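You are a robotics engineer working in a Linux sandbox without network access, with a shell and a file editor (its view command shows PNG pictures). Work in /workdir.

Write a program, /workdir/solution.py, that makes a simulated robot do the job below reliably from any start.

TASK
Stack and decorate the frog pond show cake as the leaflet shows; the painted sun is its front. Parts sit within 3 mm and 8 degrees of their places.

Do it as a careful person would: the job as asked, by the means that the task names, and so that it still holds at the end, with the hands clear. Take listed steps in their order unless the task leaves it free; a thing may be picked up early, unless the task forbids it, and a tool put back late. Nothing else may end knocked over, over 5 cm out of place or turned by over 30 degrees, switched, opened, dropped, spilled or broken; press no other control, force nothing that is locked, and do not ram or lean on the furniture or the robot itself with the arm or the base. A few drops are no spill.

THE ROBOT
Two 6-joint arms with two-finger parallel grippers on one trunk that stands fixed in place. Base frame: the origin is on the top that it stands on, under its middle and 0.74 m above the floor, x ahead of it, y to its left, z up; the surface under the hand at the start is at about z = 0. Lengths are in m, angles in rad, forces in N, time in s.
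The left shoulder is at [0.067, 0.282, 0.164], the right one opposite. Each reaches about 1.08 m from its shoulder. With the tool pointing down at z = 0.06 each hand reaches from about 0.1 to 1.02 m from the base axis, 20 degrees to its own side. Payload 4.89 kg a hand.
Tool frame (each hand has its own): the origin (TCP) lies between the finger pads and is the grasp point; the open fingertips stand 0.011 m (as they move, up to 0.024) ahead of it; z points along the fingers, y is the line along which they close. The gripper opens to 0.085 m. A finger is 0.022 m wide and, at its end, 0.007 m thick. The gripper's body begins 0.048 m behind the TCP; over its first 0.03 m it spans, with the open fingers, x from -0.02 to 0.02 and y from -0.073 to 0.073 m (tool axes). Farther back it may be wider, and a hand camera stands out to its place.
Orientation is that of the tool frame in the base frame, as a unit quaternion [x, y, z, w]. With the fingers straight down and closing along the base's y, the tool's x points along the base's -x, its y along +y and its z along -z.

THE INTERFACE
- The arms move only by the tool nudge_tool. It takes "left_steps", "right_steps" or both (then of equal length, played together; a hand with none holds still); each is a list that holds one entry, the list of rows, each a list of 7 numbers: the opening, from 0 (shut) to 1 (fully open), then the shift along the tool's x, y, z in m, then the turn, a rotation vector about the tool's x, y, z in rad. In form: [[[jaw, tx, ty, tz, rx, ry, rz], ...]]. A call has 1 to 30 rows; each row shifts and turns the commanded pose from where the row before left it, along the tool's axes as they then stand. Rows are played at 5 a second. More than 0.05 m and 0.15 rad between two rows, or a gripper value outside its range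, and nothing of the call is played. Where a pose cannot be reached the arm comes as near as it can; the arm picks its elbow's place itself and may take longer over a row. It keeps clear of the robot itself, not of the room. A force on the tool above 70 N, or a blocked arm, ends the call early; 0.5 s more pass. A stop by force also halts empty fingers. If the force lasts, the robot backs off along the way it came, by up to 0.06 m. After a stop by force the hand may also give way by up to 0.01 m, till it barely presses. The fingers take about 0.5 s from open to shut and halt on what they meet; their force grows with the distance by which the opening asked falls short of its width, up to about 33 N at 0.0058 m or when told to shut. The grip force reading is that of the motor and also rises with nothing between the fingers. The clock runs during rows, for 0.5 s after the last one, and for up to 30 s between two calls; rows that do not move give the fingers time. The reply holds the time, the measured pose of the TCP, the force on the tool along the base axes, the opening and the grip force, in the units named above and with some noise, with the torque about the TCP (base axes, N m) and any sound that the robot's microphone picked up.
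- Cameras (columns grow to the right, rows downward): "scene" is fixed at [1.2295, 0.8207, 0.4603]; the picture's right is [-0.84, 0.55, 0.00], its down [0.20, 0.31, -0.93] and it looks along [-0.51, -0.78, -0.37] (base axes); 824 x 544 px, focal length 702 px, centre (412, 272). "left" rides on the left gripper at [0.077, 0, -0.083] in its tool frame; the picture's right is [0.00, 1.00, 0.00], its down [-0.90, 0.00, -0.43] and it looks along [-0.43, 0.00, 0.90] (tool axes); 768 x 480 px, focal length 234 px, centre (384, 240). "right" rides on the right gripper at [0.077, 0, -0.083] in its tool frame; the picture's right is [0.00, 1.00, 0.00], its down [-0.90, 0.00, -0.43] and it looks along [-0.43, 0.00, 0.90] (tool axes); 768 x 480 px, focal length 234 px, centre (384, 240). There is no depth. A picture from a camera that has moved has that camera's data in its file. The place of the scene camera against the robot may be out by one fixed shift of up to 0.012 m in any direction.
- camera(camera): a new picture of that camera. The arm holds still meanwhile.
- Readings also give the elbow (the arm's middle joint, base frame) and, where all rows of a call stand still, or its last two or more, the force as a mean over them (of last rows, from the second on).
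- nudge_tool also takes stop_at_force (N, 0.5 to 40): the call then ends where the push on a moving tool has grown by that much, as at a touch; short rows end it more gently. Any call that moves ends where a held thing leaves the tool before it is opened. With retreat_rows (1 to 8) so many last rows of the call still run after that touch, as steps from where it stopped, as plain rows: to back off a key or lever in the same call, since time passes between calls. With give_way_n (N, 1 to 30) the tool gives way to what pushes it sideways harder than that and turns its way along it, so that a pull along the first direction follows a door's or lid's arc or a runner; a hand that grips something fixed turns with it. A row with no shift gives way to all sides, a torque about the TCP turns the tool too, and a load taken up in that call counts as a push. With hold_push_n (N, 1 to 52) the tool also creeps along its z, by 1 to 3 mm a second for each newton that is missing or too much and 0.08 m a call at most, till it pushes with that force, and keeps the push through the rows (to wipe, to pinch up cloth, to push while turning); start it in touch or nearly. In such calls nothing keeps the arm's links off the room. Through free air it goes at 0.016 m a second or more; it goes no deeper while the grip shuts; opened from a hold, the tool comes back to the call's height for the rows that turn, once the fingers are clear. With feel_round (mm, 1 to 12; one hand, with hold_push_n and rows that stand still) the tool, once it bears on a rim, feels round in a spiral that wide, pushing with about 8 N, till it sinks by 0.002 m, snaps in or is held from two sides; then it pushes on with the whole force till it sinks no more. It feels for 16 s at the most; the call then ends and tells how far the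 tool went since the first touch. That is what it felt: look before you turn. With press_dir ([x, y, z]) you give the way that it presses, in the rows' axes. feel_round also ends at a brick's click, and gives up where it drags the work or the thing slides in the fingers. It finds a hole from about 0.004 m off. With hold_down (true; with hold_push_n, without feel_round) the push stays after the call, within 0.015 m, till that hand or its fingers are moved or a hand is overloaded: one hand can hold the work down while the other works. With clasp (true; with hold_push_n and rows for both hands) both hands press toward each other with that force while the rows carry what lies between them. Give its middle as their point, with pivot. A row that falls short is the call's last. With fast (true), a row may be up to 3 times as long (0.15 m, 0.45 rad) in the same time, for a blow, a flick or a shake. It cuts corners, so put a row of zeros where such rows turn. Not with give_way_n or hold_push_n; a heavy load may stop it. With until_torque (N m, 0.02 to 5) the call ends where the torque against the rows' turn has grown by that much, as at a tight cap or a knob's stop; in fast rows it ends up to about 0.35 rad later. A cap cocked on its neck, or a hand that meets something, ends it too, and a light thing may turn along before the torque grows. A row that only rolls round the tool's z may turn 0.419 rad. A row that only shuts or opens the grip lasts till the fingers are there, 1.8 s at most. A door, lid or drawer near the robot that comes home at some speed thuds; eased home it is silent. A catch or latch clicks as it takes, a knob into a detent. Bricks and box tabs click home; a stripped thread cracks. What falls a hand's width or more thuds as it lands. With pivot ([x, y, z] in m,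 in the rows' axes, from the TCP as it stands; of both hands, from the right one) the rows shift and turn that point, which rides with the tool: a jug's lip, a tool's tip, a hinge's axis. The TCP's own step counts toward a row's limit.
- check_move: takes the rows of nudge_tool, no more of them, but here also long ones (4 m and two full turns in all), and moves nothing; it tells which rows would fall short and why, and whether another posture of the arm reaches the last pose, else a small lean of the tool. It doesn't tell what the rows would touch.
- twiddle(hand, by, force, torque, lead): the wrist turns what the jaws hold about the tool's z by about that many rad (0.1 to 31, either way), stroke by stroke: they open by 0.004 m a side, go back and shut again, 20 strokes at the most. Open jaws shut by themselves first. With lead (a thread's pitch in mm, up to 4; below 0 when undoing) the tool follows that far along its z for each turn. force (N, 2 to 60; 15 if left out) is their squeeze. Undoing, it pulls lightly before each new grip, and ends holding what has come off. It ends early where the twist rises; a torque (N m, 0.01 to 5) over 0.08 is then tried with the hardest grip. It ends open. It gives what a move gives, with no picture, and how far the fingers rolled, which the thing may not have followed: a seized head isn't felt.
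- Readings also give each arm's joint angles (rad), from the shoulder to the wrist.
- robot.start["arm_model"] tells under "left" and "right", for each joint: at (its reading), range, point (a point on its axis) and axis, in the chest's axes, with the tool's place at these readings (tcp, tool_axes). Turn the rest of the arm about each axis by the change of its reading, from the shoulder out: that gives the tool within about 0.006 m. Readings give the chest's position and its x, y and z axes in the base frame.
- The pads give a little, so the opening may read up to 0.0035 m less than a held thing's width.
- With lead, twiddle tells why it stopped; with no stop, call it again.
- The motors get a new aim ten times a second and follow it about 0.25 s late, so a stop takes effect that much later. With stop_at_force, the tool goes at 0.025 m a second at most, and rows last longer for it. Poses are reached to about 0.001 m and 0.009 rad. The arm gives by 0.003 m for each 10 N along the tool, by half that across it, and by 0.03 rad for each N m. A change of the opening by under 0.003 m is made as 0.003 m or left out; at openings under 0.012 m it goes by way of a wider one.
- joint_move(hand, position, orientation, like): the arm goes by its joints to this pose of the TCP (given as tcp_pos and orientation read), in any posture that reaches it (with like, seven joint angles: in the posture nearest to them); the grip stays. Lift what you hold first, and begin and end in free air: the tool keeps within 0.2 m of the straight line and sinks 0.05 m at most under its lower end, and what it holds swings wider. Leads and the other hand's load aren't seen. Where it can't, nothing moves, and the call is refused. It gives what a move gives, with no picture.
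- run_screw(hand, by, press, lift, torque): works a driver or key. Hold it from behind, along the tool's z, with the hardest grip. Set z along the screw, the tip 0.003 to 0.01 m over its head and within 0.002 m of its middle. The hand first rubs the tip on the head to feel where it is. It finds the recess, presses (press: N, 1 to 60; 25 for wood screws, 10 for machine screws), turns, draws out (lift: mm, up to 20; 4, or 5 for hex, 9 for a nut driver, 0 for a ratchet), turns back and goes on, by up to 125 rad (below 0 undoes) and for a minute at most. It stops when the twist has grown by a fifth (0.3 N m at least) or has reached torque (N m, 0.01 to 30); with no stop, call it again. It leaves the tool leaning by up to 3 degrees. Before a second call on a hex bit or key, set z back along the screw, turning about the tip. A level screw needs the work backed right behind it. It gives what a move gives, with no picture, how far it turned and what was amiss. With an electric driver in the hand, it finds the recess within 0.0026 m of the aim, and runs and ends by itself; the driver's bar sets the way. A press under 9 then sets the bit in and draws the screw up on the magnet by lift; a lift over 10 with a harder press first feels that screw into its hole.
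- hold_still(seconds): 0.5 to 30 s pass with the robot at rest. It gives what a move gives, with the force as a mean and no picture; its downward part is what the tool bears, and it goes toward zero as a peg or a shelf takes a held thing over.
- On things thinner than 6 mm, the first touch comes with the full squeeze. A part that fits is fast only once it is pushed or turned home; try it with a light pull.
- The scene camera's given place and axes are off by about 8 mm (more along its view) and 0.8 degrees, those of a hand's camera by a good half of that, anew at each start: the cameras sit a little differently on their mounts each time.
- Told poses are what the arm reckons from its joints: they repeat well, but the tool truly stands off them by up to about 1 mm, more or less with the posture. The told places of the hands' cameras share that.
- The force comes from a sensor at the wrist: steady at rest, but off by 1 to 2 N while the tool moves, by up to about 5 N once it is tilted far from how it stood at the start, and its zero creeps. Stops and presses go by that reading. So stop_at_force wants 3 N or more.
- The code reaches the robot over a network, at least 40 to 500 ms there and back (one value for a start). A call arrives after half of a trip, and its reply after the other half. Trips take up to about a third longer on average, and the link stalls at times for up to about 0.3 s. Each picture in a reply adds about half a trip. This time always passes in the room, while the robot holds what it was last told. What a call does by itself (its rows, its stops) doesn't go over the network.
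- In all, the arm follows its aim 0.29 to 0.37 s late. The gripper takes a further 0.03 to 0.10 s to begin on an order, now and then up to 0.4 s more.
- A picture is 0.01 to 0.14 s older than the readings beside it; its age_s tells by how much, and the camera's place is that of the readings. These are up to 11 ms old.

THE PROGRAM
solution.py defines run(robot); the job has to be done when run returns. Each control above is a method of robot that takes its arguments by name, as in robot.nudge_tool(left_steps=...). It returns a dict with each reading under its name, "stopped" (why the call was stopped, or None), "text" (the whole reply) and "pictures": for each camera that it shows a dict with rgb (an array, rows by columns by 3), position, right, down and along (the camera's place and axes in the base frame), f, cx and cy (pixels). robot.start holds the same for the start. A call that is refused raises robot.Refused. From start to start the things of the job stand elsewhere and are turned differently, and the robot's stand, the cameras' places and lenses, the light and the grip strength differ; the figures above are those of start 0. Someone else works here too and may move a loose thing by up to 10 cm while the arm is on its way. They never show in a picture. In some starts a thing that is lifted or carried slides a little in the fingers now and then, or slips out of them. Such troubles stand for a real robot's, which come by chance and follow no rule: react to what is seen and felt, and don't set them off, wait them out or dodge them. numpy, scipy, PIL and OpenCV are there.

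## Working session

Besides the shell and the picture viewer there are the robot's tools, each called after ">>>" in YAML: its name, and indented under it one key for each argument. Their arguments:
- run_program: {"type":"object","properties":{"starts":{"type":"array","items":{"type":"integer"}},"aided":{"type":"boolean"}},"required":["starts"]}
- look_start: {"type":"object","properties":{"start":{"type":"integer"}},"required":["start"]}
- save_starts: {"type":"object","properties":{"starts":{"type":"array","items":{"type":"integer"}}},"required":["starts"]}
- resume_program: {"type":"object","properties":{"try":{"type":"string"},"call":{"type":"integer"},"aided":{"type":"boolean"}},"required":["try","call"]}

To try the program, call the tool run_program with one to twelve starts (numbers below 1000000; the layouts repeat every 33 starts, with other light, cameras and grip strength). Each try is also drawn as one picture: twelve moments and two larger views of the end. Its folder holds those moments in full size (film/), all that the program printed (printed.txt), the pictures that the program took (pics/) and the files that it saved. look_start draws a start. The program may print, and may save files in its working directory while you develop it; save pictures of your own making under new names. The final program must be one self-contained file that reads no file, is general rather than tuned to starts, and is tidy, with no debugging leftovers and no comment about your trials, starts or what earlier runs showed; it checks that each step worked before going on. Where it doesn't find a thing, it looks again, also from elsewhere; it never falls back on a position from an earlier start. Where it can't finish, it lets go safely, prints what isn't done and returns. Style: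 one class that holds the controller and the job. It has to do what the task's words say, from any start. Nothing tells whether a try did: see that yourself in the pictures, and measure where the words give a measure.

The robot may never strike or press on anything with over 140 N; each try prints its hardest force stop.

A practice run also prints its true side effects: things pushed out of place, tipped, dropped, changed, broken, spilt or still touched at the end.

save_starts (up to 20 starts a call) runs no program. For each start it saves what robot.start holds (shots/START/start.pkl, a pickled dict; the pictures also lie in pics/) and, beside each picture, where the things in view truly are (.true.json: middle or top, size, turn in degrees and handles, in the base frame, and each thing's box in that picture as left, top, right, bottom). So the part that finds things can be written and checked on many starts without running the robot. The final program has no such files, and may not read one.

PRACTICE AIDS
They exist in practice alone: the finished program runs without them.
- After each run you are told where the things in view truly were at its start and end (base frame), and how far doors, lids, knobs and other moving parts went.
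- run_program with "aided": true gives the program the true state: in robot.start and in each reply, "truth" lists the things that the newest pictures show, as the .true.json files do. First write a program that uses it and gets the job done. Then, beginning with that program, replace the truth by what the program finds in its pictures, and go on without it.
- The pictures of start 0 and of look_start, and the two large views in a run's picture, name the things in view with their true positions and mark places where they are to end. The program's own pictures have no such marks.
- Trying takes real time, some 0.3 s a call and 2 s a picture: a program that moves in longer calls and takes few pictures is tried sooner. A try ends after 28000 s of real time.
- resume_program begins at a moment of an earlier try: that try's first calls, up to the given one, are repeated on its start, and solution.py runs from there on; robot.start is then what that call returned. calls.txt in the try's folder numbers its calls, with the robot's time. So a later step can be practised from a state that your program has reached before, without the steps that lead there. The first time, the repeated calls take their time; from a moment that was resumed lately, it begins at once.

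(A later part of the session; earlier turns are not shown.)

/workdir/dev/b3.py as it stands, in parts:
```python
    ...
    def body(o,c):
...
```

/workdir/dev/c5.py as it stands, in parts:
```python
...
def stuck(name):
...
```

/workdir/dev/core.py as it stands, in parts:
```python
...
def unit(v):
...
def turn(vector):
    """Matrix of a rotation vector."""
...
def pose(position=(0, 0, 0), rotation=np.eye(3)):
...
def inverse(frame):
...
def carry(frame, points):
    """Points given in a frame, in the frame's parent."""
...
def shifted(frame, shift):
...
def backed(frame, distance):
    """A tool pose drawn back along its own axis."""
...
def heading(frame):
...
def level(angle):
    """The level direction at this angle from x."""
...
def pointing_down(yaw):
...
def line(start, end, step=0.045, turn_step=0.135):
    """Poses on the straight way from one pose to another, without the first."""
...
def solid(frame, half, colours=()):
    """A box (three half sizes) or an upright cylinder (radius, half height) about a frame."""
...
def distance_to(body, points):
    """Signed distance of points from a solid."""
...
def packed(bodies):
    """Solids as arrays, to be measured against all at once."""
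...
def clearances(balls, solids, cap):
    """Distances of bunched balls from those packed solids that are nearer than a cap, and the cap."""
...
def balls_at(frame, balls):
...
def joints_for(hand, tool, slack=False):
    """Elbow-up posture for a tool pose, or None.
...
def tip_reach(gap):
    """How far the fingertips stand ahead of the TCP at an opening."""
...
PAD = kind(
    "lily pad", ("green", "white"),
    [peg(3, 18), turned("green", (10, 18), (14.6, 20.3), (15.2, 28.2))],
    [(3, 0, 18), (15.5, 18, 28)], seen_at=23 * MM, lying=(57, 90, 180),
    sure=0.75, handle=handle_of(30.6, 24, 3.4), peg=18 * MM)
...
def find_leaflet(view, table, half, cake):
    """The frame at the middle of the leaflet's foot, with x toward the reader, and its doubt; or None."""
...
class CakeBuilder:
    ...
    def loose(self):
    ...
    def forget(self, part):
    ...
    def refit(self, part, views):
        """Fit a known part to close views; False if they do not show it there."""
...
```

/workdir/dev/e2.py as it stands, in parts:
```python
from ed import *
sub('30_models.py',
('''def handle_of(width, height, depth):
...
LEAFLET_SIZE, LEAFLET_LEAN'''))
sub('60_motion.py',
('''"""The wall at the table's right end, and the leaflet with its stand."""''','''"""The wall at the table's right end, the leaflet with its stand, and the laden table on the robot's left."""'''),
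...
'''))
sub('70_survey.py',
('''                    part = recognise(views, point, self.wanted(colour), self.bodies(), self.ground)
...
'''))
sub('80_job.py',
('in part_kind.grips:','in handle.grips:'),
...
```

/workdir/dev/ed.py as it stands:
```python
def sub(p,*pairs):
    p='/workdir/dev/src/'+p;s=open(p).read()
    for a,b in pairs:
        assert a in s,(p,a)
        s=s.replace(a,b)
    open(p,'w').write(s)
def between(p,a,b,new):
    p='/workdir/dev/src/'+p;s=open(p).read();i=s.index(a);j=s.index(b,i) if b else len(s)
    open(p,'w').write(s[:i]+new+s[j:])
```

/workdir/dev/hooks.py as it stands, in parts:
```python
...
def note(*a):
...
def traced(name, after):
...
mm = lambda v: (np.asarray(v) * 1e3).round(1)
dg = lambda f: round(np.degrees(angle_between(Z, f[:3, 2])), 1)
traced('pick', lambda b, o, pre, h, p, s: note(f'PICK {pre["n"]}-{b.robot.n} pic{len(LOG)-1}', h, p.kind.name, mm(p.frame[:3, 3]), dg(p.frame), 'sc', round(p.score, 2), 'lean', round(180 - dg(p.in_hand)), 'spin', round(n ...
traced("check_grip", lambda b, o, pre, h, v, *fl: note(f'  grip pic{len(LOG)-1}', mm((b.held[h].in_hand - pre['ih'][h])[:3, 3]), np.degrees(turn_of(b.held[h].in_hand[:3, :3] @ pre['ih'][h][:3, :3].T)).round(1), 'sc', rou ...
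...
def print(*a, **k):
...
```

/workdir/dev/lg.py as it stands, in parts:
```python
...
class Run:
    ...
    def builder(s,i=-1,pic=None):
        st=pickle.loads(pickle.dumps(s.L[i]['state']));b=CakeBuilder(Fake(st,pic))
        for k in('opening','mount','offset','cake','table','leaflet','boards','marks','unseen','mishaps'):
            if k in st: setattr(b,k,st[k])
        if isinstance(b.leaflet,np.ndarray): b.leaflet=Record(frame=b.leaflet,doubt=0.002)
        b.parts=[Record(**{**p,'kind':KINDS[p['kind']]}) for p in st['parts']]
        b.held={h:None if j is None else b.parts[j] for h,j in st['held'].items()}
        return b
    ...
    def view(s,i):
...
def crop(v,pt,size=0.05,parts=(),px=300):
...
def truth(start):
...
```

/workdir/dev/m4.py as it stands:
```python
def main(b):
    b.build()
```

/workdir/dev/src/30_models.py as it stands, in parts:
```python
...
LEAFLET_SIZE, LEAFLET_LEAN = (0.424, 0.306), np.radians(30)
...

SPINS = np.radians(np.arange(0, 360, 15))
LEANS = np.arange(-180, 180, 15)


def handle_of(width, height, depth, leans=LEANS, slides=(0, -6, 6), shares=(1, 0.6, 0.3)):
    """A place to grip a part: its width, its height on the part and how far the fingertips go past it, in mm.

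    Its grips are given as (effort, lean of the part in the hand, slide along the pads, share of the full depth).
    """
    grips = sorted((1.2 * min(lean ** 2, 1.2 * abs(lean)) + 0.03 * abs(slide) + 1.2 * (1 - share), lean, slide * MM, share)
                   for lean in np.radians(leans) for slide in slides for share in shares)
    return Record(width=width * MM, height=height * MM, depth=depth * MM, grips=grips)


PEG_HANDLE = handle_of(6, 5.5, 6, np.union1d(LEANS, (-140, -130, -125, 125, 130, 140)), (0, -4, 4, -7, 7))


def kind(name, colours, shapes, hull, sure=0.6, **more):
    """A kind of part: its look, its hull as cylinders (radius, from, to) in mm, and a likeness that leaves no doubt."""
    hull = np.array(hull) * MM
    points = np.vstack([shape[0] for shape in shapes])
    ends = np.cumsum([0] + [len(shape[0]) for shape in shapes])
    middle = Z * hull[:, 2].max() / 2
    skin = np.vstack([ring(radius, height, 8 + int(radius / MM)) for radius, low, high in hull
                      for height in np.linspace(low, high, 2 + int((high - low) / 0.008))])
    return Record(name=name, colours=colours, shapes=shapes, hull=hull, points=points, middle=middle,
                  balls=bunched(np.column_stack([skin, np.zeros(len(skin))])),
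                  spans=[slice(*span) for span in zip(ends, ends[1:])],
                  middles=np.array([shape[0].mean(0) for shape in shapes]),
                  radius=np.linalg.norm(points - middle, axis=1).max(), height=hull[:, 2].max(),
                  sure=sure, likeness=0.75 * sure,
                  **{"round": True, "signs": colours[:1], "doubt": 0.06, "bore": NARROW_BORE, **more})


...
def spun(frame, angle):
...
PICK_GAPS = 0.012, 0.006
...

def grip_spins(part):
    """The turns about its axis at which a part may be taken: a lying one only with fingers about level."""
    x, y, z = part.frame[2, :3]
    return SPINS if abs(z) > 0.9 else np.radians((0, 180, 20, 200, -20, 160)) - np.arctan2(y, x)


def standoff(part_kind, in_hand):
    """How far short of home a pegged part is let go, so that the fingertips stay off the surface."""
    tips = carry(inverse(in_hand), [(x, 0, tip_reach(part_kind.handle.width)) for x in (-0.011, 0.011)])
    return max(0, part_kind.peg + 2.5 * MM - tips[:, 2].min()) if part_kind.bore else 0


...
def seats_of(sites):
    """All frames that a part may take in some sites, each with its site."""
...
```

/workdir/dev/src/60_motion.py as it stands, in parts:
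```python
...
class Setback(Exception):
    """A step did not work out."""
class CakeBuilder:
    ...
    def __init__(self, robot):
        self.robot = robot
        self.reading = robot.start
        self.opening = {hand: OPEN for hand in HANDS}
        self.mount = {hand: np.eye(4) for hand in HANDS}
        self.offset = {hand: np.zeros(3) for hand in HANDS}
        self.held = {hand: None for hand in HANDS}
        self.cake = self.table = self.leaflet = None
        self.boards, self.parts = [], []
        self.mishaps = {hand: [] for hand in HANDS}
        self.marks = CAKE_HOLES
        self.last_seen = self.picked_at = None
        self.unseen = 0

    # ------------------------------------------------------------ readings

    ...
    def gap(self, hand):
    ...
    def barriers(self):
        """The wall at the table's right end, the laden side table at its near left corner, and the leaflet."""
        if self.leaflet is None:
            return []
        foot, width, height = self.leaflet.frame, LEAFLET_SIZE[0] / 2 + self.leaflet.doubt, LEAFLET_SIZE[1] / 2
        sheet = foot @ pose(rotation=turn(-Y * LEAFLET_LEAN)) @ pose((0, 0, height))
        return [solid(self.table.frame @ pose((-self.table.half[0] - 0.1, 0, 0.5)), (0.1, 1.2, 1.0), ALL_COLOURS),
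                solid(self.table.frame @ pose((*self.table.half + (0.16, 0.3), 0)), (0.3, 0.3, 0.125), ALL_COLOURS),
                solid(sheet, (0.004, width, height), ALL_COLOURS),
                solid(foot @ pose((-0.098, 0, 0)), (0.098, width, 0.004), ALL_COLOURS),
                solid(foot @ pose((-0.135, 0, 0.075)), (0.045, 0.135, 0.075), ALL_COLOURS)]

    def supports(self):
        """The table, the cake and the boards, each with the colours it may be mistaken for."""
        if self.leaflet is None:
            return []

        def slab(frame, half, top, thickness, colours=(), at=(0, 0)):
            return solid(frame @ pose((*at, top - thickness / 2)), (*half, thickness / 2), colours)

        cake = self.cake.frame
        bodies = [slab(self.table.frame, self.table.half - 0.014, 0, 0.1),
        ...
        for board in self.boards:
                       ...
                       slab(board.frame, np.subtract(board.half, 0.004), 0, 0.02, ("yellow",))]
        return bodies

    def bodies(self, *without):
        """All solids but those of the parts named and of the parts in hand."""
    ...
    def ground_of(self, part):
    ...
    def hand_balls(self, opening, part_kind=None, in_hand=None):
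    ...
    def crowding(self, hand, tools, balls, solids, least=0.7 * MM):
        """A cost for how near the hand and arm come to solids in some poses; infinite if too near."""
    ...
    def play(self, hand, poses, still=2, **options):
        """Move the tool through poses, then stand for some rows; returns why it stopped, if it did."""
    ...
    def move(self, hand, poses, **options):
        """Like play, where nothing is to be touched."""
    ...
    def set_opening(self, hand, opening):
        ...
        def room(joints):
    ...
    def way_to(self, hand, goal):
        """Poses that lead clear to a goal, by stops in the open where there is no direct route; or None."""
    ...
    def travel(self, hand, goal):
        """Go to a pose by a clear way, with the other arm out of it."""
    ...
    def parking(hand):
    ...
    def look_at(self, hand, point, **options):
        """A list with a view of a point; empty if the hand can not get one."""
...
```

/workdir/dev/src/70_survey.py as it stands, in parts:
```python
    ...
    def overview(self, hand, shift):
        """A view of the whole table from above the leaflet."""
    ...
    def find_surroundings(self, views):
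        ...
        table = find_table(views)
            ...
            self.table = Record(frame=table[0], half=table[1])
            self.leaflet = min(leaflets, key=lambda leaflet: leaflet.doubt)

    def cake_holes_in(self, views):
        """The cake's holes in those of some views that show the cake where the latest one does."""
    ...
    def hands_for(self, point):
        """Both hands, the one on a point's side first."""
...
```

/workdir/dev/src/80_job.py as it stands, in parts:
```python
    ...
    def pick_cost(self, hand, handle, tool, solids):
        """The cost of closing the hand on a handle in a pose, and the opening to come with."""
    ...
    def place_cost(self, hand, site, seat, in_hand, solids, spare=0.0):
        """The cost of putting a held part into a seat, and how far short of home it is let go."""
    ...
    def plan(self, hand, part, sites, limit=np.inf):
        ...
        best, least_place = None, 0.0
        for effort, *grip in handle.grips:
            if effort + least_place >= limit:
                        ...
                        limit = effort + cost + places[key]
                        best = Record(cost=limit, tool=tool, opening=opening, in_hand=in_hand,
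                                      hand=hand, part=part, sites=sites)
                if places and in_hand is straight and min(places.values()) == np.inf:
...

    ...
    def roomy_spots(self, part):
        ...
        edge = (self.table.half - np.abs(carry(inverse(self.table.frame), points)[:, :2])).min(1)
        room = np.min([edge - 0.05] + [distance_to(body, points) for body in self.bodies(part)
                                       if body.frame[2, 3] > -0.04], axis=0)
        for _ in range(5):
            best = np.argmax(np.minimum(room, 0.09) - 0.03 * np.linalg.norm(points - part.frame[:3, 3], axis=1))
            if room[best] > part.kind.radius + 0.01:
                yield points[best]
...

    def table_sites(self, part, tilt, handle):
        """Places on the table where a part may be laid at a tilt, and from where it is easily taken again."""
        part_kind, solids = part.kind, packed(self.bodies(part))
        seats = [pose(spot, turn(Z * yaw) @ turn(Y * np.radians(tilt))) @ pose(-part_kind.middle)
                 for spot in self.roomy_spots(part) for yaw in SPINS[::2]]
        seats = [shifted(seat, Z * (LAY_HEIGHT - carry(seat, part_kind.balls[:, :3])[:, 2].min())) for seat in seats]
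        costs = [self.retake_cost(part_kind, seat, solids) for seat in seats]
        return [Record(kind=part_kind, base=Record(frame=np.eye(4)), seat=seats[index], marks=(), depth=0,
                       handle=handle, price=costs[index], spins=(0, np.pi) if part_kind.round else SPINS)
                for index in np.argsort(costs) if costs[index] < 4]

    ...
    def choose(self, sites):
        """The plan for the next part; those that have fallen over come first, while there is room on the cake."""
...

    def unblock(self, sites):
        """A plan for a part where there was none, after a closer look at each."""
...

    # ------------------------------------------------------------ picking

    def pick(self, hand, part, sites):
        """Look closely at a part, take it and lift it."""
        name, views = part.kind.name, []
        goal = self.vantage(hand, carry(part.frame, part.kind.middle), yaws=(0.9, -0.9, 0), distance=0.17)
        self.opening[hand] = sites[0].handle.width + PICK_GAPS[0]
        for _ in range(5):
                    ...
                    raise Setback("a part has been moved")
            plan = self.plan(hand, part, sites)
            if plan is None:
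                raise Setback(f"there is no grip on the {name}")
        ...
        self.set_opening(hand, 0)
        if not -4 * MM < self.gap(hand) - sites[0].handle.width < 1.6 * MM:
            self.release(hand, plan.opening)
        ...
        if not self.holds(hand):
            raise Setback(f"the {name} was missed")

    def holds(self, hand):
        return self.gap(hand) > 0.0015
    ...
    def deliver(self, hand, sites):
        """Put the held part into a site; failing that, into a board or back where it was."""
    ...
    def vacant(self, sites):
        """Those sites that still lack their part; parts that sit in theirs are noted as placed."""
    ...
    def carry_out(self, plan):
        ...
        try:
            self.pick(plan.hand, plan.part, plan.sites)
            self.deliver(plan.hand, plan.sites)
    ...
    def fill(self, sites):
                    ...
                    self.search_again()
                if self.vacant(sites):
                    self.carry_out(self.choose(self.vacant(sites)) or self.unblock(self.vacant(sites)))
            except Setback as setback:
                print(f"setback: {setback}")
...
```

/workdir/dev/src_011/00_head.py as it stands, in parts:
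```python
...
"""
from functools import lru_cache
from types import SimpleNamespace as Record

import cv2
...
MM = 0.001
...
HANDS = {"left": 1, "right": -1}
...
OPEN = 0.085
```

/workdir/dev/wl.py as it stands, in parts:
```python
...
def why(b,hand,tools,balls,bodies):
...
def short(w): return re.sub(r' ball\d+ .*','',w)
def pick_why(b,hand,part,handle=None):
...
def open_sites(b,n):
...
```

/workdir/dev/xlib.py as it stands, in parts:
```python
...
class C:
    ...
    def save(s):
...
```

```bash
cd /workdir/dev; cat > c7.py <<'E'
from c5 import *
print([ (t['name'][-8:],np.round(t['centre'],3).tolist()) for t in truth(1) if 'pad' in t['name']])
ims=[]
for name,pt in(('011_start34',np.array([0.77,0.35,0.015])),):
    r=Run(name);b=r.builder(-1);c=[]
    P=[p for p in b.loose() if np.linalg.norm(p.frame[:2,3]-pt[:2])<0.05];print([(p.frame[:3,3],deg(p.frame),p.score) for p in P])
    for i,e in enumerate(r.L[:-1]):
        if e['hand']=='left':
            Q=e['pic'];d=pt-Q['position']
            if d@Q['along']/np.linalg.norm(d)>0.7: c.append((np.linalg.norm(d),i))
    for d,i in sorted(c)[:4]: ims.append(crop(r.view(i),pt,0.05,P,300))
    s=r.view(0);ims.append(crop(s,pt,0.05,P,300))
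Image.fromarray(np.hstack(ims)).save('/workdir/v/a.png')
E
python c7.py; grep -n "PRINT" ../runs/011_start37/notes.txt | head -5 | cut -c1-150;  grep "lily" ../runs/011_start37/notes.txt | tail -5 | cut -c1-150
```

```text
[('lily pad', [0.353, 0.419, 0.014]), ('lily pad', [0.458, 0.233, 0.014]), ('lily pad', [0.775, 0.359, 0.009])]
[(array([0.7663, 0.3496, 0.0016]), np.float64(53.8), np.float64(0.7806439995765686))]
66:PRINT setback: the water lily is not where it was
87:PRINT setback: no water lily can be found and gripped
88:PRINT setback: no water lily can be found and gripped
89:PRINT setback: no water lily can be found and gripped
90:PRINT setback: no water lily can be found and gripped
PRINT setback: no water lily can be found and gripped
PRINT setback: no water lily can be found and gripped
PRINT setback: no water lily can be found and gripped
PRINT setback: no water lily can be found and gripped
<run_path>.Setback: no water lily can be found and gripped
```

View /workdir/v/a.png

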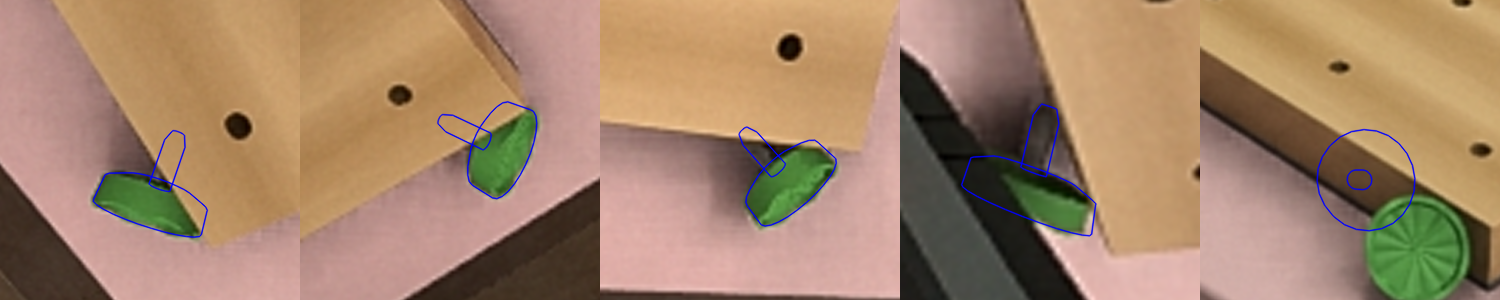

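```bash
cd /workdir/dev; cat > e3.py <<'E'
from ed import *
between('30_models.py','SPINS = np.radians(np.arange(0, 360, 15))','def kind(','''SPINS = np.radians(np.arange(0, 360, 15))
LEANS = np.arange(-180, 180, 15)


def grips_of(leans=LEANS, slides=(0, -6, 6), shares=(1, 0.6, 0.3)):
    """Grips as (effort, lean of the part in the hand, slide along the pads, share of the full depth)."""
    return sorted((1.2 * min(lean ** 2, 1.2 * abs(lean)) + 0.03 * abs(slide) + 1.2 * (1 - share), lean, slide * MM, share)
                  for lean in np.radians(leans) for slide in slides for share in shares)


FINE_GRIPS = grips_of(range(-180, 180, 5), (0, -4, 4, -8, 8))


def handle_of(width, height, depth, *grips):
    """A place to grip a part: its width, its height on the part and how far the fingertips go past it, in mm."""
    return Record(width=width * MM, height=height * MM, depth=depth * MM, grips=grips_of(*grips))


PEG_HANDLE = handle_of(6, 5.5, 6, np.union1d(LEANS, (-140, -130, -125, 125, 130, 140)), (0, -4, 4, -7, 7))


''')
between('30_models.py','def grip_spins(','def standoff(','''def grip_spins(part, fine):
    """The turns about its axis at which a part may be taken: a lying one only with fingers about level."""
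    x, y, z = part.frame[2, :3]
    if abs(z) > 0.9:
        return np.append(SPINS, SPINS + SPINS[1] / 2) if fine else SPINS
    slants = (0, 10, -10, 20, -20, 30, -30) if fine else (0, 20, -20)
    return np.radians([slant + half for slant in slants for half in (0, 180)]) - np.arctan2(y, x)


def grabs_at(part, floor):
    """Tool poses that span a part from any level direction, however it lies, each with the part's width there."""
    head, skin = carry(part.frame, Z * part.kind.seen_at), carry(part.frame, part.kind.balls[:, :3])
    for yaw in SPINS:
        across = level(yaw + np.pi / 2)
        extent = (skin - head) @ across
        for lean in np.radians(range(-45, 46, 15)) if np.ptp(extent) < 0.06 else ():
            rotation = pointing_down(yaw) @ turn(Y * lean)
            depth = min(0.008, (head[2] - floor - 0.0035 - 0.011 * abs(np.sin(lean))) / np.cos(lean))
            for slide in (0, -0.005, 0.005) if depth > 0 else ():
                middle = head + across * (extent.max() + extent.min()) / 2 + slide * rotation[:, 0]
                yield backed(pose(middle, rotation), tip_reach(np.ptp(extent)) - depth), np.ptp(extent)


''')
sub('30_models.py',('''PECKS = ''','''def sheet_of(foot):
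    """The frame in the leaflet's face at the middle of its foot, with z up the sheet."""
    return foot @ pose(rotation=turn(-Y * LEAFLET_LEAN))


def swung(foot, side, distance):
    """The leaflet's frame once its end on one side has been pushed forward."""
    pivot = pose(-Y * side * LEAFLET_SIZE[0] / 2)
    return spun(foot @ pivot, -side * distance / LEAFLET_SIZE[0]) @ inverse(pivot)


PECKS = '''))
sub('60_motion.py',
('''        sheet = foot @ pose(rotation=turn(-Y * LEAFLET_LEAN)) @ pose((0, 0, height))
''',''),
('solid(sheet, (0.004','solid(sheet_of(foot) @ pose(Z * height), (0.004'),
('''        self.unseen = 0
''','''        self.unseen = 0
        self.fine = False
'''))
sub('70_survey.py',('''            self.leaflet = min(leaflets, key=lambda leaflet: leaflet.doubt)
''','''            self.leaflet = min(leaflets, key=lambda leaflet: leaflet.doubt)
            self.leaflet.home = self.leaflet.frame
'''))
sub('80_job.py',
('in handle.grips:','in FINE_GRIPS if self.fine else handle.grips:'),
('grip_spins(part):','grip_spins(part, self.fine):'),
('''                        best = Record(cost=limit, tool=tool, opening=opening, in_hand=in_hand,
                                      hand=hand, part=part, sites=sites)''','''                        best = Record(cost=limit, tool=tool, opening=opening, in_hand=in_hand, hand=hand, part=part,
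                                      sites=sites, widths=handle.width + np.array((-4, 1.6)) * MM, planner=self.plan)'''),
('''    def table_sites(self, part, tilt, handle):
        """Places on the table where a part may be laid at a tilt, and from where it is easily taken again."""
        part_kind, solids = part.kind, packed(self.bodies(part))
        seats = [pose(spot, turn(Z * yaw) @ turn(Y * np.radians(tilt))) @ pose(-part_kind.middle)
''','''    def table_sites(self, part, tilt, handle):
        """Places on the table, easy to take a part from, where it may be laid at a tilt or else as it lies."""
        part_kind, solids = part.kind, packed(self.bodies(part))
        rotation = part.frame[:3, :3] if tilt is None else turn(Y * np.radians(tilt))
        spins = (0,) if tilt is None else (0, np.pi) if part_kind.round else SPINS
        seats = [pose(spot, turn(Z * yaw) @ rotation) @ pose(-part_kind.middle)
'''),
('''spins=(0, np.pi) if part_kind.round else SPINS)
                for index''','''spins=spins)
                for index'''),
('''            if room[best] > part.kind.radius + 0.01:''','''            if room[best] > part.kind.radius + 0.01:'''),
('''        room = np.min([edge - 0.05] + [distance_to(body, points) for body in self.bodies(part)
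                                       if body.frame[2, 3] > -0.04], axis=0)''','''        room = np.min([edge - 0.05] + [distance_to(body, points) for body in self.bodies(part)
                                       if body.frame[2, 3] > -0.04], axis=0)'''),
('''    def pick(self, hand, part, sites):
        """Look closely at a part, take it and lift it."""
        name, views = part.kind.name, []
''','''    def pick(self, plan):
        """Look closely at a plan's part, take it and lift it."""
        hand, part, name, views = plan.hand, plan.part, plan.part.kind.name, []
'''),
('self.opening[hand] = sites[0].handle.width + PICK_GAPS[0]','self.opening[hand] = plan.opening'),
('''            plan = self.plan(hand, part, sites)
            if plan is None:''','''            plan = plan.planner(hand, part, plan.sites)
            if plan is None:'''),
('if not -4 * MM < self.gap(hand) - sites[0].handle.width < 1.6 * MM:','if not plan.widths[0] < self.gap(hand) < plan.widths[1]:'),
('self.pick(plan.hand, plan.part, plan.sites)','self.pick(plan)'),
('''                if self.vacant(sites):
                    self.carry_out''','''                if self.vacant(sites):
                    self.fine = False
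                    self.carry_out'''))
between('80_job.py','    def unblock(','    # ------------------------------------------------------------ picking','''    # ------------------------------------------------------------ when there is no grip

    def unblock(self, sites):
        """A plan where there was none: by a closer look, finer grips, more room for the arm, or a plain grab."""
        part_kind = sites[0].kind
        for part in self.loose():
            if part.kind is part_kind:
                point = carry(part.frame, part_kind.middle)
                views = [view for yaws in ((0.9, 0.4, 0), (-0.9, -0.4, 1.6))
                         for view in self.look_at(self.hands_for(point)[0], point, yaws=yaws, distance=0.17)]
                if views and not self.refit(part, views):
                    self.forget(part)
                    raise Setback(f"the {part_kind.name} is not where it was")
        for self.fine in (False, True):
            plan = self.choose(sites)
            if plan:
                return plan
        self.fine = False
        if self.turn_leaflet(sites):
            return self.choose(sites) or self.unblock(sites)
        plans = [self.plan_grab(hand, part) for part in self.loose() if part.kind is part_kind for hand in HANDS]
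        if not any(plans):
            raise Setback(f"no {part_kind.name} can be found and gripped")
        return min(filter(None, plans), key=lambda plan: plan.cost)

    def plan_grab(self, hand, part, sites=()):
        """The cheapest grab that just moves a part into the open, or None; some sites are kept up to date with it."""
        solids, handle = packed(self.bodies(part)), Record(width=0.06)
        spots = [site for site in self.table_sites(part, None, handle)
                 if np.linalg.norm((site.seat - part.frame)[:2, 3]) > 0.06]
        grabs = [(*self.pick_cost(hand, Record(width=width), tool, solids), tool, width)
                 for tool, width in grabs_at(part, self.ground_of(part))]
        for cost, opening, tool, handle.width in sorted(grabs, key=lambda grab: grab[0] + 100 * grab[3]):
            in_hand = inverse(tool) @ part.frame
            if cost < np.inf and any(self.place_cost(hand, *option, in_hand, solids, 1.2 * MM)[0] < np.inf
                                     for option in seats_of(spots)):
                return Record(cost=cost, tool=tool, opening=opening, in_hand=in_hand, hand=hand, part=part,
                              sites=spots, widths=(0.002, OPEN), planner=self.plan_grab)
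        return None

    def turn_leaflet(self, sites):
        """Push one end of the leaflet forward a little, if an arm then reaches a part; False if that does not help."""
        leaflet, foot = self.leaflet, self.leaflet.frame
        things = self.bodies()[len(self.barriers()) + 1:]
        for distance in (0.03, 0.045, 0.06):
            for hand, side in HANDS.items():
                goal = swung(foot, side, distance)
                edge = carry(goal, np.linspace(-Y, Y, 60) * LEAFLET_SIZE[0] / 2 + Z * 0.005)
                if (np.linalg.norm((goal - leaflet.home)[:2, 3]) > 0.035
                        or min(distance_to(body, edge).min() for body in things) < 0.012):
                    continue
                leaflet.frame = swung(foot, side, distance - 0.008)
                helps = self.choose(sites)
                leaflet.frame = foot
                start = self.behind_leaflet(hand, distance) if helps else None
                if start is not None:
                    self.push_leaflet(hand, start, distance)
                    return True
        return False

    def behind_leaflet(self, hand, distance):
        """A pose with the shut fingers just behind the leaflet's end, low down, from where it can be pushed; or None."""
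        foot, side, balls = self.leaflet.frame, HANDS[hand], self.hand_balls(0)
        before = packed(self.bodies())
        self.leaflet.frame = swung(foot, side, distance + 0.01)
        after, self.leaflet.frame = packed(self.bodies()), foot
        sheet = packed(self.barriers()[2:3])
        options = []
        for back, lean, spin, height in product((0, 0.2, 0.4), (0.6, 0.8, 1.0), SPINS[::2], (0.06, 0.1)):
            rotation = foot[:3, :3] @ turn(Y * back) @ turn(-X * side * lean) @ pointing_down(spin)
            tip = carry(sheet_of(foot), (0, side * (LEAFLET_SIZE[0] / 2 - 0.025), height))
            for behind in np.arange(0.015, 0.07, 0.004):
                start = backed(pose(tip - behind * foot[:3, 0], rotation), tip_reach(0))
                if clearances(balls_at(start, balls), sheet, 0.02).min() > 0.008:
                    cost = max(self.crowding(hand, [start, backed(start, 0.03), backed(start, 0.06)], balls, before, 0.005),
                               self.crowding(hand, [shifted(start, distance * foot[:3, 0])], balls, after, 0.005))
                    options.append((cost + 2 * back + 30 * behind + 5 * height, start))
                    break
        for cost, start in sorted(options, key=lambda option: option[0])[:5]:
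            if cost < np.inf and self.way_to(hand, backed(start, 0.06)):
                return start
        return None

    def push_leaflet(self, hand, start, distance):
        """Push the leaflet's end forward from a pose behind it, and see where it has gone."""
        leaflet, ahead = self.leaflet, self.leaflet.frame[:3, 0]
        self.set_opening(hand, 0.002)
        self.travel(hand, backed(start, 0.06))
        self.move(hand, line(self.tool(hand), start, 0.012), stop_at_force=8)
        self.play(hand, line(start, shifted(start, ahead * (distance + 0.01)), 0.005), stop_at_force=15)
        pushed = (self.tool(hand) - start)[:3, 3] @ ahead - 0.01
        leaflet.frame = swung(leaflet.frame, HANDS[hand], pushed)
        clear = shifted(self.tool(hand), -0.01 * ahead)
        self.move(hand, line(self.tool(hand), clear, 0.012) + line(clear, backed(clear, 0.06), 0.012))
        for shift in ((0, 0, 0), (0.06, 0, 0.03), (0.03, -0.1 * HANDS[hand], 0.03)):
            seen = find_leaflet(self.overview(hand, shift), self.table.frame, self.table.half, self.cake.frame)
            if seen and seen.doubt < 0.015:
                leaflet.frame, leaflet.doubt = seen.frame, seen.doubt
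                break
        if pushed < 0.01:
            raise Setback("the leaflet does not give")

''')
sub('00_head.py',('from functools import lru_cache\n','from functools import lru_cache\nfrom itertools import product\n'))
sub('80_job.py',
('''    def plan_grab(self, hand, part, sites=()):
        """The cheapest grab that just moves a part into the open, or None; some sites are kept up to date with it."""''','''    def plan_grab(self, hand, part):
        """The cheapest grab that just moves a part into the open, or None."""'''),
('widths=(0.002, OPEN), planner=self.plan_grab)','widths=(0.002, OPEN), again=lambda: self.plan_grab(hand, part))'),
('''                                      sites=sites, widths=handle.width + np.array((-4, 1.6)) * MM, planner=self.plan)''',
'''                                      sites=sites, widths=handle.width + np.array((-4, 1.6)) * MM,
                                      again=lambda: self.plan(hand, part, sites))'''),
('plan = plan.planner(hand, part, plan.sites)','plan = plan.again()'),
('''        """Look closely at a plan's part, take it and lift it."""''','''        """Look closely at a plan's part, take it and lift it; returns the plan as it was made anew on the way."""'''),
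('''            raise Setback(f"the {name} was missed")
''','''            raise Setback(f"the {name} was missed")
        return plan
'''),
('''            self.pick(plan)
            self.deliver(plan.hand, plan.sites)''','''            plan = self.pick(plan)
            self.deliver(plan.hand, plan.sites)'''))
E
python e3.py; sed -i 's/traced(.pick., lambda b, o, pre, h, p, s: note/traced("pick", lambda b, o, pre, pl: (lambda h, p: note/; s/round(b.force(h)\[2\], 1)))$/round(b.force(h)[2], 1)))(pl.hand, pl.part))/' hooks.py
cat >> hooks.py <<'E'
traced('push_leaflet', lambda b, o, pre, h, st, d: note('LEAFLET', h, d, mm((b.leaflet.frame - b.leaflet.home)[:3, 3]), round(np.degrees(heading(b.leaflet.frame) - heading(b.leaflet.home)), 1), b.leaflet.doubt))
traced('unblock', lambda b, o, pre, s: note('UNBLOCK', o.hand, 'fine' if b.fine else '', 'GRAB' if o.widths[1] == OPEN else '', round(o.cost, 1), 'cpu', round(time.process_time())))
E
sed -i 's/grip_spins(part)/grip_spins(part,b.fine)/' wl.py; sed -i 's/^    return b$/    b.leaflet.home=b.leaflet.frame\n    return b/' wl.py; sed -i 's/^        b.held={h:None if j/        if b.leaflet and not hasattr(b.leaflet,"home"): b.leaflet.home=b.leaflet.frame\n&/' lg.py; sh mk.sh m4.py
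cat > c8.py <<'E'
from c5 import *
for n in sys.argv[1:]:
    if n=='37':
        b=Run('011_start37').builder(-1);S=open_sites(b,2)
        for h in HANDS: b.reading[h+'_tcp_pos']=b.parking(h)[:3,3];b.reading[h+'_orientation']=[0,1,0,0]
    else: b,S=stuck(n+'_lily')
    b.look_at=lambda *a,**k:[]
    def push(hand,start,d,b=b):
        print('  push',hand,d,start[:3,3],start[:3,2],start[:3,1],joints_for(hand,start));b.leaflet.frame=swung(b.leaflet.frame,HANDS[hand],d)
    b.push_leaflet=push;t=time.process_time()
    try:
        pl=b.unblock(S);print(n,pl.hand,b.fine,round(pl.cost,1),pl.widths,pl.tool[:3,2],pl.opening,pl.sites[0].depth,len(pl.sites),end=' ')
    except Setback as e: print(n,e,end=' ')
    print('cpu',round(time.process_time()-t),flush=True)
E
export OMP_NUM_THREADS=1; (python c8.py 1 7 19 > o1.txt 2>&1 &  python c8.py 24 27 37 > o2.txt 2>&1; wait); cat o1.txt o2.txt
```

```text
1 left False 0.6 (0.002, 0.085) [ 0.  0. -1.] 0.04361986084756651 0 34 cpu 24
  push right 0.045 [ 0.271  -0.0715  0.0685] [-0.1784  0.7085 -0.6828] [ 0.7958 -0.3042 -0.5236] [ 0.1609 -0.0103  2.6631  0.0914  0.8153  2.2445]
7 left False 8.5 [0.0266 0.0322] [ 0.3533  0.3538 -0.866 ] 0.0426 0.018000000000000002 1 cpu 59
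19 right True 4.7 [0.0266 0.0322] [ 0.2704  0.6534 -0.7071] 0.0426 0.018000000000000002 1 cpu 9
  push right 0.06 [ 0.301  -0.1109  0.0688] [-0.0934  0.7112 -0.6967] [-0.5743  0.5331  0.6212] [ 0.0112 -0.0763  2.6875  0.122   0.7927 -0.6941]
24 left False 8.3 [0.0266 0.0322] [ 0.0002 -0.866  -0.5   ] 0.0426 0.018000000000000002 2 cpu 124
27 no lily pad can be found and gripped cpu 38
37 left True 23.0 [0.002  0.0076] [ 0.3034  0.0241 -0.9525] 0.018000000000000002 0 50 cpu 56
```

```bash
cd /workdir/dev; cat > c9.py <<'E'
from c5 import *
for n in sys.argv[1:]:
    b,S=stuck(n+'_lily');hand='left';side=1;foot=b.leaflet.frame;balls=b.hand_balls(0);sheet=packed(b.barriers()[2:3]);bodies=b.bodies();P=packed(bodies)
    print(n,foot[:3,3],np.degrees(heading(foot)),b.leaflet.doubt)
    things=bodies[len(b.barriers())+1:]
    for d in(0.03,0.045,0.06):
        goal=swung(foot,1,d);edge=carry(goal,np.linspace(-Y,Y,60)*0.212+Z*0.005);print('  room',d,round(min(distance_to(x,edge).min() for x in things),3),end='')
        b.leaflet.frame=swung(foot,1,d-0.008);pl=b.choose(S);b.leaflet.frame=foot;print(' ',pl and round(pl.cost,1))
    for back,lean in product((0,0.2,0.4,0.6),(0.6,0.8,1.0)):
        C=collections.Counter();best=[]
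        for spin,height in product(SPINS[::2],(0.06,0.1)):
            rotation = foot[:3, :3] @ turn(Y * back) @ turn(-X * side * lean) @ pointing_down(spin)
            tip = carry(sheet_of(foot), (0, side * (LEAFLET_SIZE[0] / 2 - 0.025), height))
            for behind in np.arange(0.015, 0.07, 0.004):
                start = backed(pose(tip - behind * foot[:3, 0], rotation), tip_reach(0))
                if clearances(balls_at(start, balls), sheet, 0.02).min() > 0.008:
                    w=short(why(b,hand,[start,backed(start,.06)],balls,bodies))[:11]
                    if w[:2]=='ik':
                        j=joints_for(hand,start,True);w+=' bend%.1f'%j[2] if j is not None else 'near'
                    elif w=='ok': best.append((round(behind,3),round(b.crowding(hand,[start],balls,P,0.005),1)))
                    C[w]+=1;break
            else: C['far']+=1
        print('   ',back,lean,dict(C),best and min(best))
E
export OMP_NUM_THREADS=1; (python c9.py 7 > o1.txt 2>&1 &  python c9.py 24 27 > o2.txt 2>&1; wait); cat o1.txt o2.txt | sed 's/np.float64//g' | cut -c1-170
```

```text
7 [0.3531 0.1378 0.    ] 3.2128432951157984 0.001335314842932922
  room 0.03 0.098  2.9
  room 0.045 0.092  2.1
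  room 0.06 0.077  1.8
    0 0.6 {'far': 24} []
    0 0.8 {'far': 16, 'ik0 bend2.8': 4, 'ik0 bend2.7': 4} []
    0 1.0 {'far': 16, 'ik0 bend2.7': 8} []
    0.2 0.6 {'far': 24} []
    0.2 0.8 {'far': 20, 'ik0 bend2.7': 4} []
    0.2 1.0 {'far': 20, 'ik0 bend2.7': 4} []
    0.4 0.6 {'far': 24} []
    0.4 0.8 {'far': 24} []
    0.4 1.0 {'far': 20, 'arm0 body2@': 4} []
    0.6 0.6 {'far': 24} []
    0.6 0.8 {'far': 24} []
    0.6 1.0 {'far': 20, 'arm0 body2@': 4} []
24 [0.3666 0.1038 0.    ] 7.482148377228783 0.0008119916949299866
  room 0.03 0.045  2.8
  room 0.045 0.033  2.1
  room 0.06 0.022  1.7
    0 0.6 {'far': 24} []
    0 0.8 {'far': 16, 'ik0 bend2.8': 4, 'ik0near': 2, 'ik0 bend2.7': 2} []
    0 1.0 {'far': 16, 'ik0 bend2.8': 8} []
    0.2 0.6 {'far': 24} []
    0.2 0.8 {'far': 20, 'ik0 bend2.8': 2, 'ik0 bend2.7': 2} []
    0.2 1.0 {'far': 20, 'ik0 bend2.8': 2, 'ik0 bend2.7': 2} []
    0.4 0.6 {'far': 24} []
    0.4 0.8 {'far': 24} []
    0.4 1.0 {'far': 20, 'ik0 bend2.7': 4} []
    0.6 0.6 {'far': 24} []
    0.6 0.8 {'far': 24} []
    0.6 1.0 {'far': 20, 'arm0 body2@': 2, 'ik0 bend2.7': 2} []
27 [ 0.5668 -0.0293  0.    ] -6.984140613110011 0.002
  room 0.03 0.041  None
  room 0.045 0.031  None
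  room 0.06 0.028  None
    0 0.6 {'far': 24} []
    0 0.8 {'far': 16, 'ok': 8} ((0.063), (0.7))
    0 1.0 {'far': 16, 'ok': 8} ((0.051), (0.9))
    0.2 0.6 {'far': 24} []
    0.2 0.8 {'far': 20, 'ok': 4} ((0.067), (0.8))
    0.2 1.0 {'far': 20, 'ok': 4} ((0.055), (0.7))
    0.4 0.6 {'far': 24} []
    0.4 0.8 {'far': 24} []
    0.4 1.0 {'far': 20, 'ok': 4} ((0.055), (0.9))
    0.6 0.6 {'far': 24} []
    0.6 0.8 {'far': 24} []
    0.6 1.0 {'far': 20, 'ok': 4} ((0.067), (0.9))
```

```bash
cd /workdir/dev; cat > c10.py <<'E'
from c5 import *
b,S=stuck('27_lily');foot=b.leaflet.frame;p=next(p for p in b.loose() if p.kind is PAD);b.fine=True
for side,d in eval(sys.argv[1]):
    b.leaflet.frame=swung(foot,side,d);t=time.process_time()
    print(side,d,[(h,pl and round(pl.cost,1)) for h in HANDS for pl in [b.plan(h,p,S)]],round(time.process_time()-t),flush=True)
b.leaflet.frame=foot
print('grab',[(h,pl and round(pl.cost,1)) for h in HANDS for pl in [b.plan_grab(h,p)]])
if len(sys.argv)>2:
  for h in HANDS: pick_why(b,h,p)
E
cat > c9.py <<'E'
from c5 import *
for n in sys.argv[1:]:
  for gap in(0.045,0.085):
    b,S=stuck(n+'_lily');hand='left';side=1;foot=b.leaflet.frame;balls=b.hand_balls(gap);sheet=packed(b.barriers()[2:3]);bodies=b.bodies();P=packed(bodies)
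    best=[];C=collections.Counter()
    for back,lean,spin,height in product((-0.2,0,0.2,0.4),(0.6,0.8,1.0,1.2),SPINS,(0.06,0.1,0.14)):
            rotation = foot[:3, :3] @ turn(Y * back) @ turn(-X * side * lean) @ pointing_down(spin)
            tip = carry(sheet_of(foot), (0, side * (LEAFLET_SIZE[0] / 2 - 0.02), height))
            f=rotation[:,1]@foot[:3,0]
            if abs(f)<0.7: continue
            for behind in np.arange(0.01, 0.04, 0.004):
                start = pose(tip - behind * foot[:3, 0], rotation)@pose((0,np.sign(f)*gap/2,-tip_reach(gap)))
                if clearances(balls_at(start, balls), sheet, 0.02).min() > 0.007:
                    w=short(why(b,hand,[start,backed(start,.06)],balls,bodies))[:11]
                    if w=='ok': best.append((round(behind,3),round(b.crowding(hand,[start],balls,P,0.005),1),back,lean,round(np.degrees(spin)),height,joints_for(hand,start)[2].round(2)))
                    C[w]+=1;break
            else: C['far']+=1
    print(n,gap,dict(C),sorted(best)[:3],sorted(best,key=lambda x:x[-1])[:2])
E
export OMP_NUM_THREADS=1; (python c9.py 7 24 27 > o1.txt 2>&1 &  python c10.py "[(1,0.03),(1,0.06),(-1,-0.03),(-1,-0.06),(-1,0.05),(1,-0.05)]" 1 > o2.txt 2>&1; wait); cat o1.txt o2.txt | sed 's/np.float64//g' | cut -c1-420
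```

```text
7 0.045 {'far': 459, 'ik0': 80, 'arm0 body2@': 55} [] []
7 0.085 {'far': 369, 'ik0': 105, 'arm0 body2@': 114, 'hand0 body5': 6} [] []
24 0.045 {'far': 459, 'ik0': 121, 'arm0 body2@': 14} [] []
24 0.085 {'far': 369, 'ik0': 174, 'arm0 body2@': 47, 'hand0 body5': 4} [] []
27 0.045 {'far': 459, 'ok': 96, 'ik1': 10, 'ik0': 24, 'hand0 body7': 3, 'hand0 body5': 2} [((0.018), (1.0), -0.2, 1.2, 75, 0.06, (2.07)), ((0.018), (1.0), -0.2, 1.2, 75, 0.1, (2.1)), ((0.018), (1.0), -0.2, 1.2, 75, 0.14, (2.13))] [((0.03), (0.9), 0.4, 1.0, 30, 0.06, (1.86)), ((0.026), (1.1), 0.4, 1.2, 45, 0.06, (1.86))]
27 0.085 {'far': 375, 'ok': 174, 'ik0': 20, 'ik1': 12, 'hand0 body7': 1, 'hand0 body5': 9, 'hand1 body7': 3} [((0.018), (1.0), -0.2, 1.2, 75, 0.06, (2.03)), ((0.018), (1.0), -0.2, 1.2, 75, 0.1, (2.06)), ((0.018), (1.0), -0.2, 1.2, 75, 0.14, (2.09))] [((0.026), (1.8), 0.4, 1.2, 45, 0.06, (1.82)), ((0.03), (0.8), 0.4, 1.0, 30, 0.06, (1.83))]
1 0.03 [('left', None), ('right', None)] 7
1 0.06 [('left', (5.8)), ('right', None)] 6
-1 -0.03 [('left', None), ('right', None)] 7
-1 -0.06 [('left', None), ('right', None)] 7
-1 0.05 [('left', None), ('right', None)] 6
1 -0.05 [('left', None), ('right', None)] 6
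grab [('left', None), ('right', None)]
left pick ok: {}
   bad [('ik0', 3317), ('hand0 body7@[0.79 0.   0.04]', 355), ('hand0 body5@[ 0.71  0.01 -0.05]', 135), ('arm0 body2@[ 0.49 -0.02  0.13]', 81)]
right pick ok: {}
   bad [('ik0', 3283), ('hand0 body7@[0.79 0.   0.04]', 334), ('hand0 body5@[ 0.71  0.01 -0.05]', 141), ('arm0 body2@[ 0.49 -0.02  0.13]', 130)]
```

```bash
cd /workdir/dev; cat > e4.py <<'E'
from ed import *
between('30_models.py','def swung(','PECKS = ','''def push_way(foot, side):
    """The direction in which the leaflet's end on one side is pushed: forward and inward."""
    return unit(foot[:3, 0] - side * foot[:3, 1])


def pushed(foot, side, distance):
    """The leaflet's frame after such a push, which also turns it."""
    corner = pose(Y * side * LEAFLET_SIZE[0] / 2)
    return shifted(spun(foot @ corner, -2 * side * distance) @ inverse(corner), distance * push_way(foot, side))


''')
between('80_job.py','''        for self.fine in (False, True):''','    def plan_grab(','''        plan = self.last_resort(sites)
        if plan is None and self.move_leaflet(sites):
            plan = self.last_resort(sites)
        if plan is None:
            raise Setback(f"no {part_kind.name} can be found and gripped")
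        return plan

    def last_resort(self, sites):
        """A plan by plain grips, by finely graded ones or else by a grab; or None."""
        for self.fine in (False, True):
            plan = self.choose(sites)
            if plan:
                return plan
        plans = [self.plan_grab(hand, part) for part in self.loose() if part.kind is sites[0].kind for hand in HANDS]
        return min(filter(None, plans), key=lambda plan: plan.cost, default=None)

''')
between('80_job.py','    def turn_leaflet(','    # ------------------------------------------------------------ picking','''    def move_leaflet(self, sites):
        """Push the leaflet aside, well within what counts as its place, if an arm then reaches a part."""
        leaflet, foot = self.leaflet, self.leaflet.frame
        things = self.bodies()[len(self.barriers()) + 1:]
        for hand, distance in product(HANDS, (0.055, 0.035)):
            goal = pushed(foot, HANDS[hand], distance)
            edge = carry(goal, np.linspace(-Y, Y, 60) * LEAFLET_SIZE[0] / 2 + Z * 0.005)
            if (np.linalg.norm((goal - leaflet.home)[:2, 3]) < 0.04
                    and min(distance_to(body, edge).min() for body in things) > 0.012):
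                start = self.beside_leaflet(hand, distance)
                leaflet.frame = goal
                helps = start is not None and self.last_resort(sites)
                leaflet.frame = foot
                if helps:
                    self.push_leaflet(hand, start, distance)
                    return True
        return False

    def beside_leaflet(self, hand, distance):
        """A pose with the shut fingers just short of the leaflet's side edge, low down, fit for a push; or None."""
        foot, side, balls = self.leaflet.frame, HANDS[hand], self.hand_balls(0)
        way, edge = push_way(foot, side), sheet_of(foot) @ pose((0, side * LEAFLET_SIZE[0] / 2, 0.055))
        before, sheet = packed(self.bodies()), packed(self.barriers()[2:3])
        self.leaflet.frame = pushed(foot, side, distance + 0.008)
        after, self.leaflet.frame = packed(self.bodies()), foot
        options = []
        for back, lean, spin in product((0.2, 0.4, 0.6, 0.8), (0.3, 0.5, 0.7, 0.9), SPINS):
            rotation = foot[:3, :3] @ turn(Y * back) @ turn(-X * side * lean) @ pointing_down(spin)
            touching = backed(pose(edge[:3, 3], rotation), tip_reach(0) - 0.015)
            slant = np.arccos(abs(unit(np.cross(edge[:3, 2], rotation[:, 2])) @ way))
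            for short in np.arange(0.014, 0.034, 0.002) if slant < 0.55 else ():
                start = shifted(touching, -short * way)
                if clearances(balls_at(start, balls), sheet, 0.02).min() > 0.006:
                    cost = max(self.crowding(hand, [start, backed(start, 0.03), backed(start, 0.06)], balls, before, 0.004),
                               self.crowding(hand, [shifted(start, distance * way)], balls, after, 0.004))
                    options.append((cost + 3 * slant + 100 * short, start))
                    break
        return next((start for cost, start in sorted(options, key=lambda option: option[0])[:5]
                     if cost < np.inf and self.way_to(hand, backed(start, 0.06))), None)

    def push_leaflet(self, hand, start, distance):
        """Push the leaflet from a pose beside it, and see where it has gone."""
        leaflet, way = self.leaflet, push_way(self.leaflet.frame, HANDS[hand])
        self.set_opening(hand, 0.002)
        self.travel(hand, backed(start, 0.06))
        self.move(hand, line(self.tool(hand), start, 0.012), stop_at_force=8)
        self.play(hand, line(start, shifted(start, way * (distance + 0.008)), 0.005), stop_at_force=15)
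        leaflet.frame = pushed(leaflet.frame, HANDS[hand], (self.tool(hand) - start)[:3, 3] @ way - 0.008)
        clear = shifted(self.tool(hand), -0.012 * way)
        self.move(hand, line(self.tool(hand), clear, 0.012) + line(clear, backed(clear, 0.06), 0.012))
        for shift in ((0, 0, 0), (0.06, 0, 0.03), (0.03, -0.1 * HANDS[hand], 0.03)):
            seen = find_leaflet(self.overview(hand, shift), self.table.frame, self.table.half, self.cake.frame)
            if seen and seen.doubt < 0.015:
                leaflet.frame, leaflet.doubt = seen.frame, seen.doubt
                break

''')
E
python e4.py; sh mk.sh m4.py; sed -i 's/swung(/pushed(/' c8.py; export OMP_NUM_THREADS=1; (python c8.py 7 1 > o1.txt 2>&1 &  python c8.py 24 27 > o2.txt 2>&1; wait); cat o1.txt o2.txt
```

```text
  push left 0.035 [0.3006 0.3669 0.0549] [-0.522  -0.3253 -0.7885] [-0.824  -0.0463  0.5646] [ 0.4425 -0.0207  2.3942  0.6593 -0.0705 -1.2537]
7 left False 2.4 [0.0266 0.0322] [ 0.224   0.1296 -0.9659] 0.0426 0.018000000000000002 1 cpu 53
1 left True 0.6 (0.002, 0.085) [ 0.  0. -1.] 0.04361986084756651 0 34 cpu 15
  push left 0.035 [0.2941 0.328  0.0563] [-0.1497 -0.3177 -0.9363] [-0.9717 -0.1276  0.1987] [ 0.4618 -0.4065  2.6468  0.2863 -0.2195 -1.2381]
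24 left False 2.5 [0.0266 0.0322] [ 0.2242  0.1294 -0.9659] 0.0426 0.018000000000000002 2 cpu 102
27 no lily pad can be found and gripped cpu 78
```

```bash
cd /workdir/dev; cat > e5.py <<'E'
from ed import *
between('30_models.py','def push_way(','PECKS = ','''def pushed(foot, side, way):
    """The leaflet's frame once its end on one side has been pushed forward and inward, which also turns it."""
    corner = pose(Y * side * LEAFLET_SIZE[0] / 2)
    return shifted(spun(foot @ corner, -2 * side * np.linalg.norm(way)) @ inverse(corner), way)


''')
sub('80_job.py',
('''        for hand, distance in product(HANDS, (0.055, 0.035)):
            goal = pushed(foot, HANDS[hand], distance)
''','''        for hand, (forward, inward) in product(HANDS, ((0.028, 0.028), (0.058, 0.025), (0.02, 0.02))):
            way = foot[:3, :3] @ (forward, -HANDS[hand] * inward, 0)
            goal = pushed(foot, HANDS[hand], way)
'''),
('self.beside_leaflet(hand, distance)','self.beside_leaflet(hand, way)'),
('self.push_leaflet(hand, start, distance)','self.push_leaflet(hand, start, way)'),
('def beside_leaflet(self, hand, distance)','def beside_leaflet(self, hand, way)'),
('''        way, edge = push_way(foot, side), sheet_of''','''        edge = sheet_of'''),
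('pushed(foot, side, distance + 0.008)','pushed(foot, side, way + 0.008 * unit(way))'),
('product((0.2, 0.4, 0.6, 0.8), (0.3','product((0, 0.2, 0.4, 0.6, 0.8), (0.3'),
('rotation[:, 2])) @ way))','rotation[:, 2])) @ unit(way)))'),
('-short * way)','-short * unit(way))'),
('shifted(start, distance * way)]','shifted(start, way)]'),
('''    def push_leaflet(self, hand, start, distance):''','''    def push_leaflet(self, hand, start, way):'''),
('''        leaflet, way = self.leaflet, push_way(self.leaflet.frame, HANDS[hand])
''','''        leaflet, run_up = self.leaflet, 0.008 * unit(way)
'''),
('shifted(start, way * (distance + 0.008))','shifted(start, run_up + way)'),
('(self.tool(hand) - start)[:3, 3] @ way - 0.008)','((self.tool(hand) - start)[:3, 3] - run_up) * (1, 1, 0))'),
('-0.012 * way)','-1.5 * run_up)'))
E
python e5.py; sh mk.sh m4.py; export OMP_NUM_THREADS=1; (python c8.py 7  > o1.txt 2>&1 &  python c8.py 27 > o2.txt 2>&1; wait); cat o1.txt o2.txt
```

```text
  push left [ 0.0295 -0.0264  0.    ] [0.3006 0.3669 0.0549] [-0.522  -0.3253 -0.7885] [-0.824  -0.0463  0.5646] [ 0.4425 -0.0207  2.3942  0.6593 -0.0705 -1.2537]
7 left False 2.3 [0.0266 0.0322] [ 0.224   0.1296 -0.9659] 0.0426 0.018000000000000002 1 cpu 53
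  push left [ 0.0545 -0.0319  0.    ] [0.5437 0.2048 0.0534] [-0.0952 -0.7775 -0.6216] [ 0.7553  0.3503 -0.5539] [ 0.2139  0.3936  2.1078  0.3936 -0.8324  1.297 ]
27 left False 6.9 [0.0266 0.0322] [ 0.5    -0.0001 -0.866 ] 0.0426 0.018000000000000002 1 cpu 55
```

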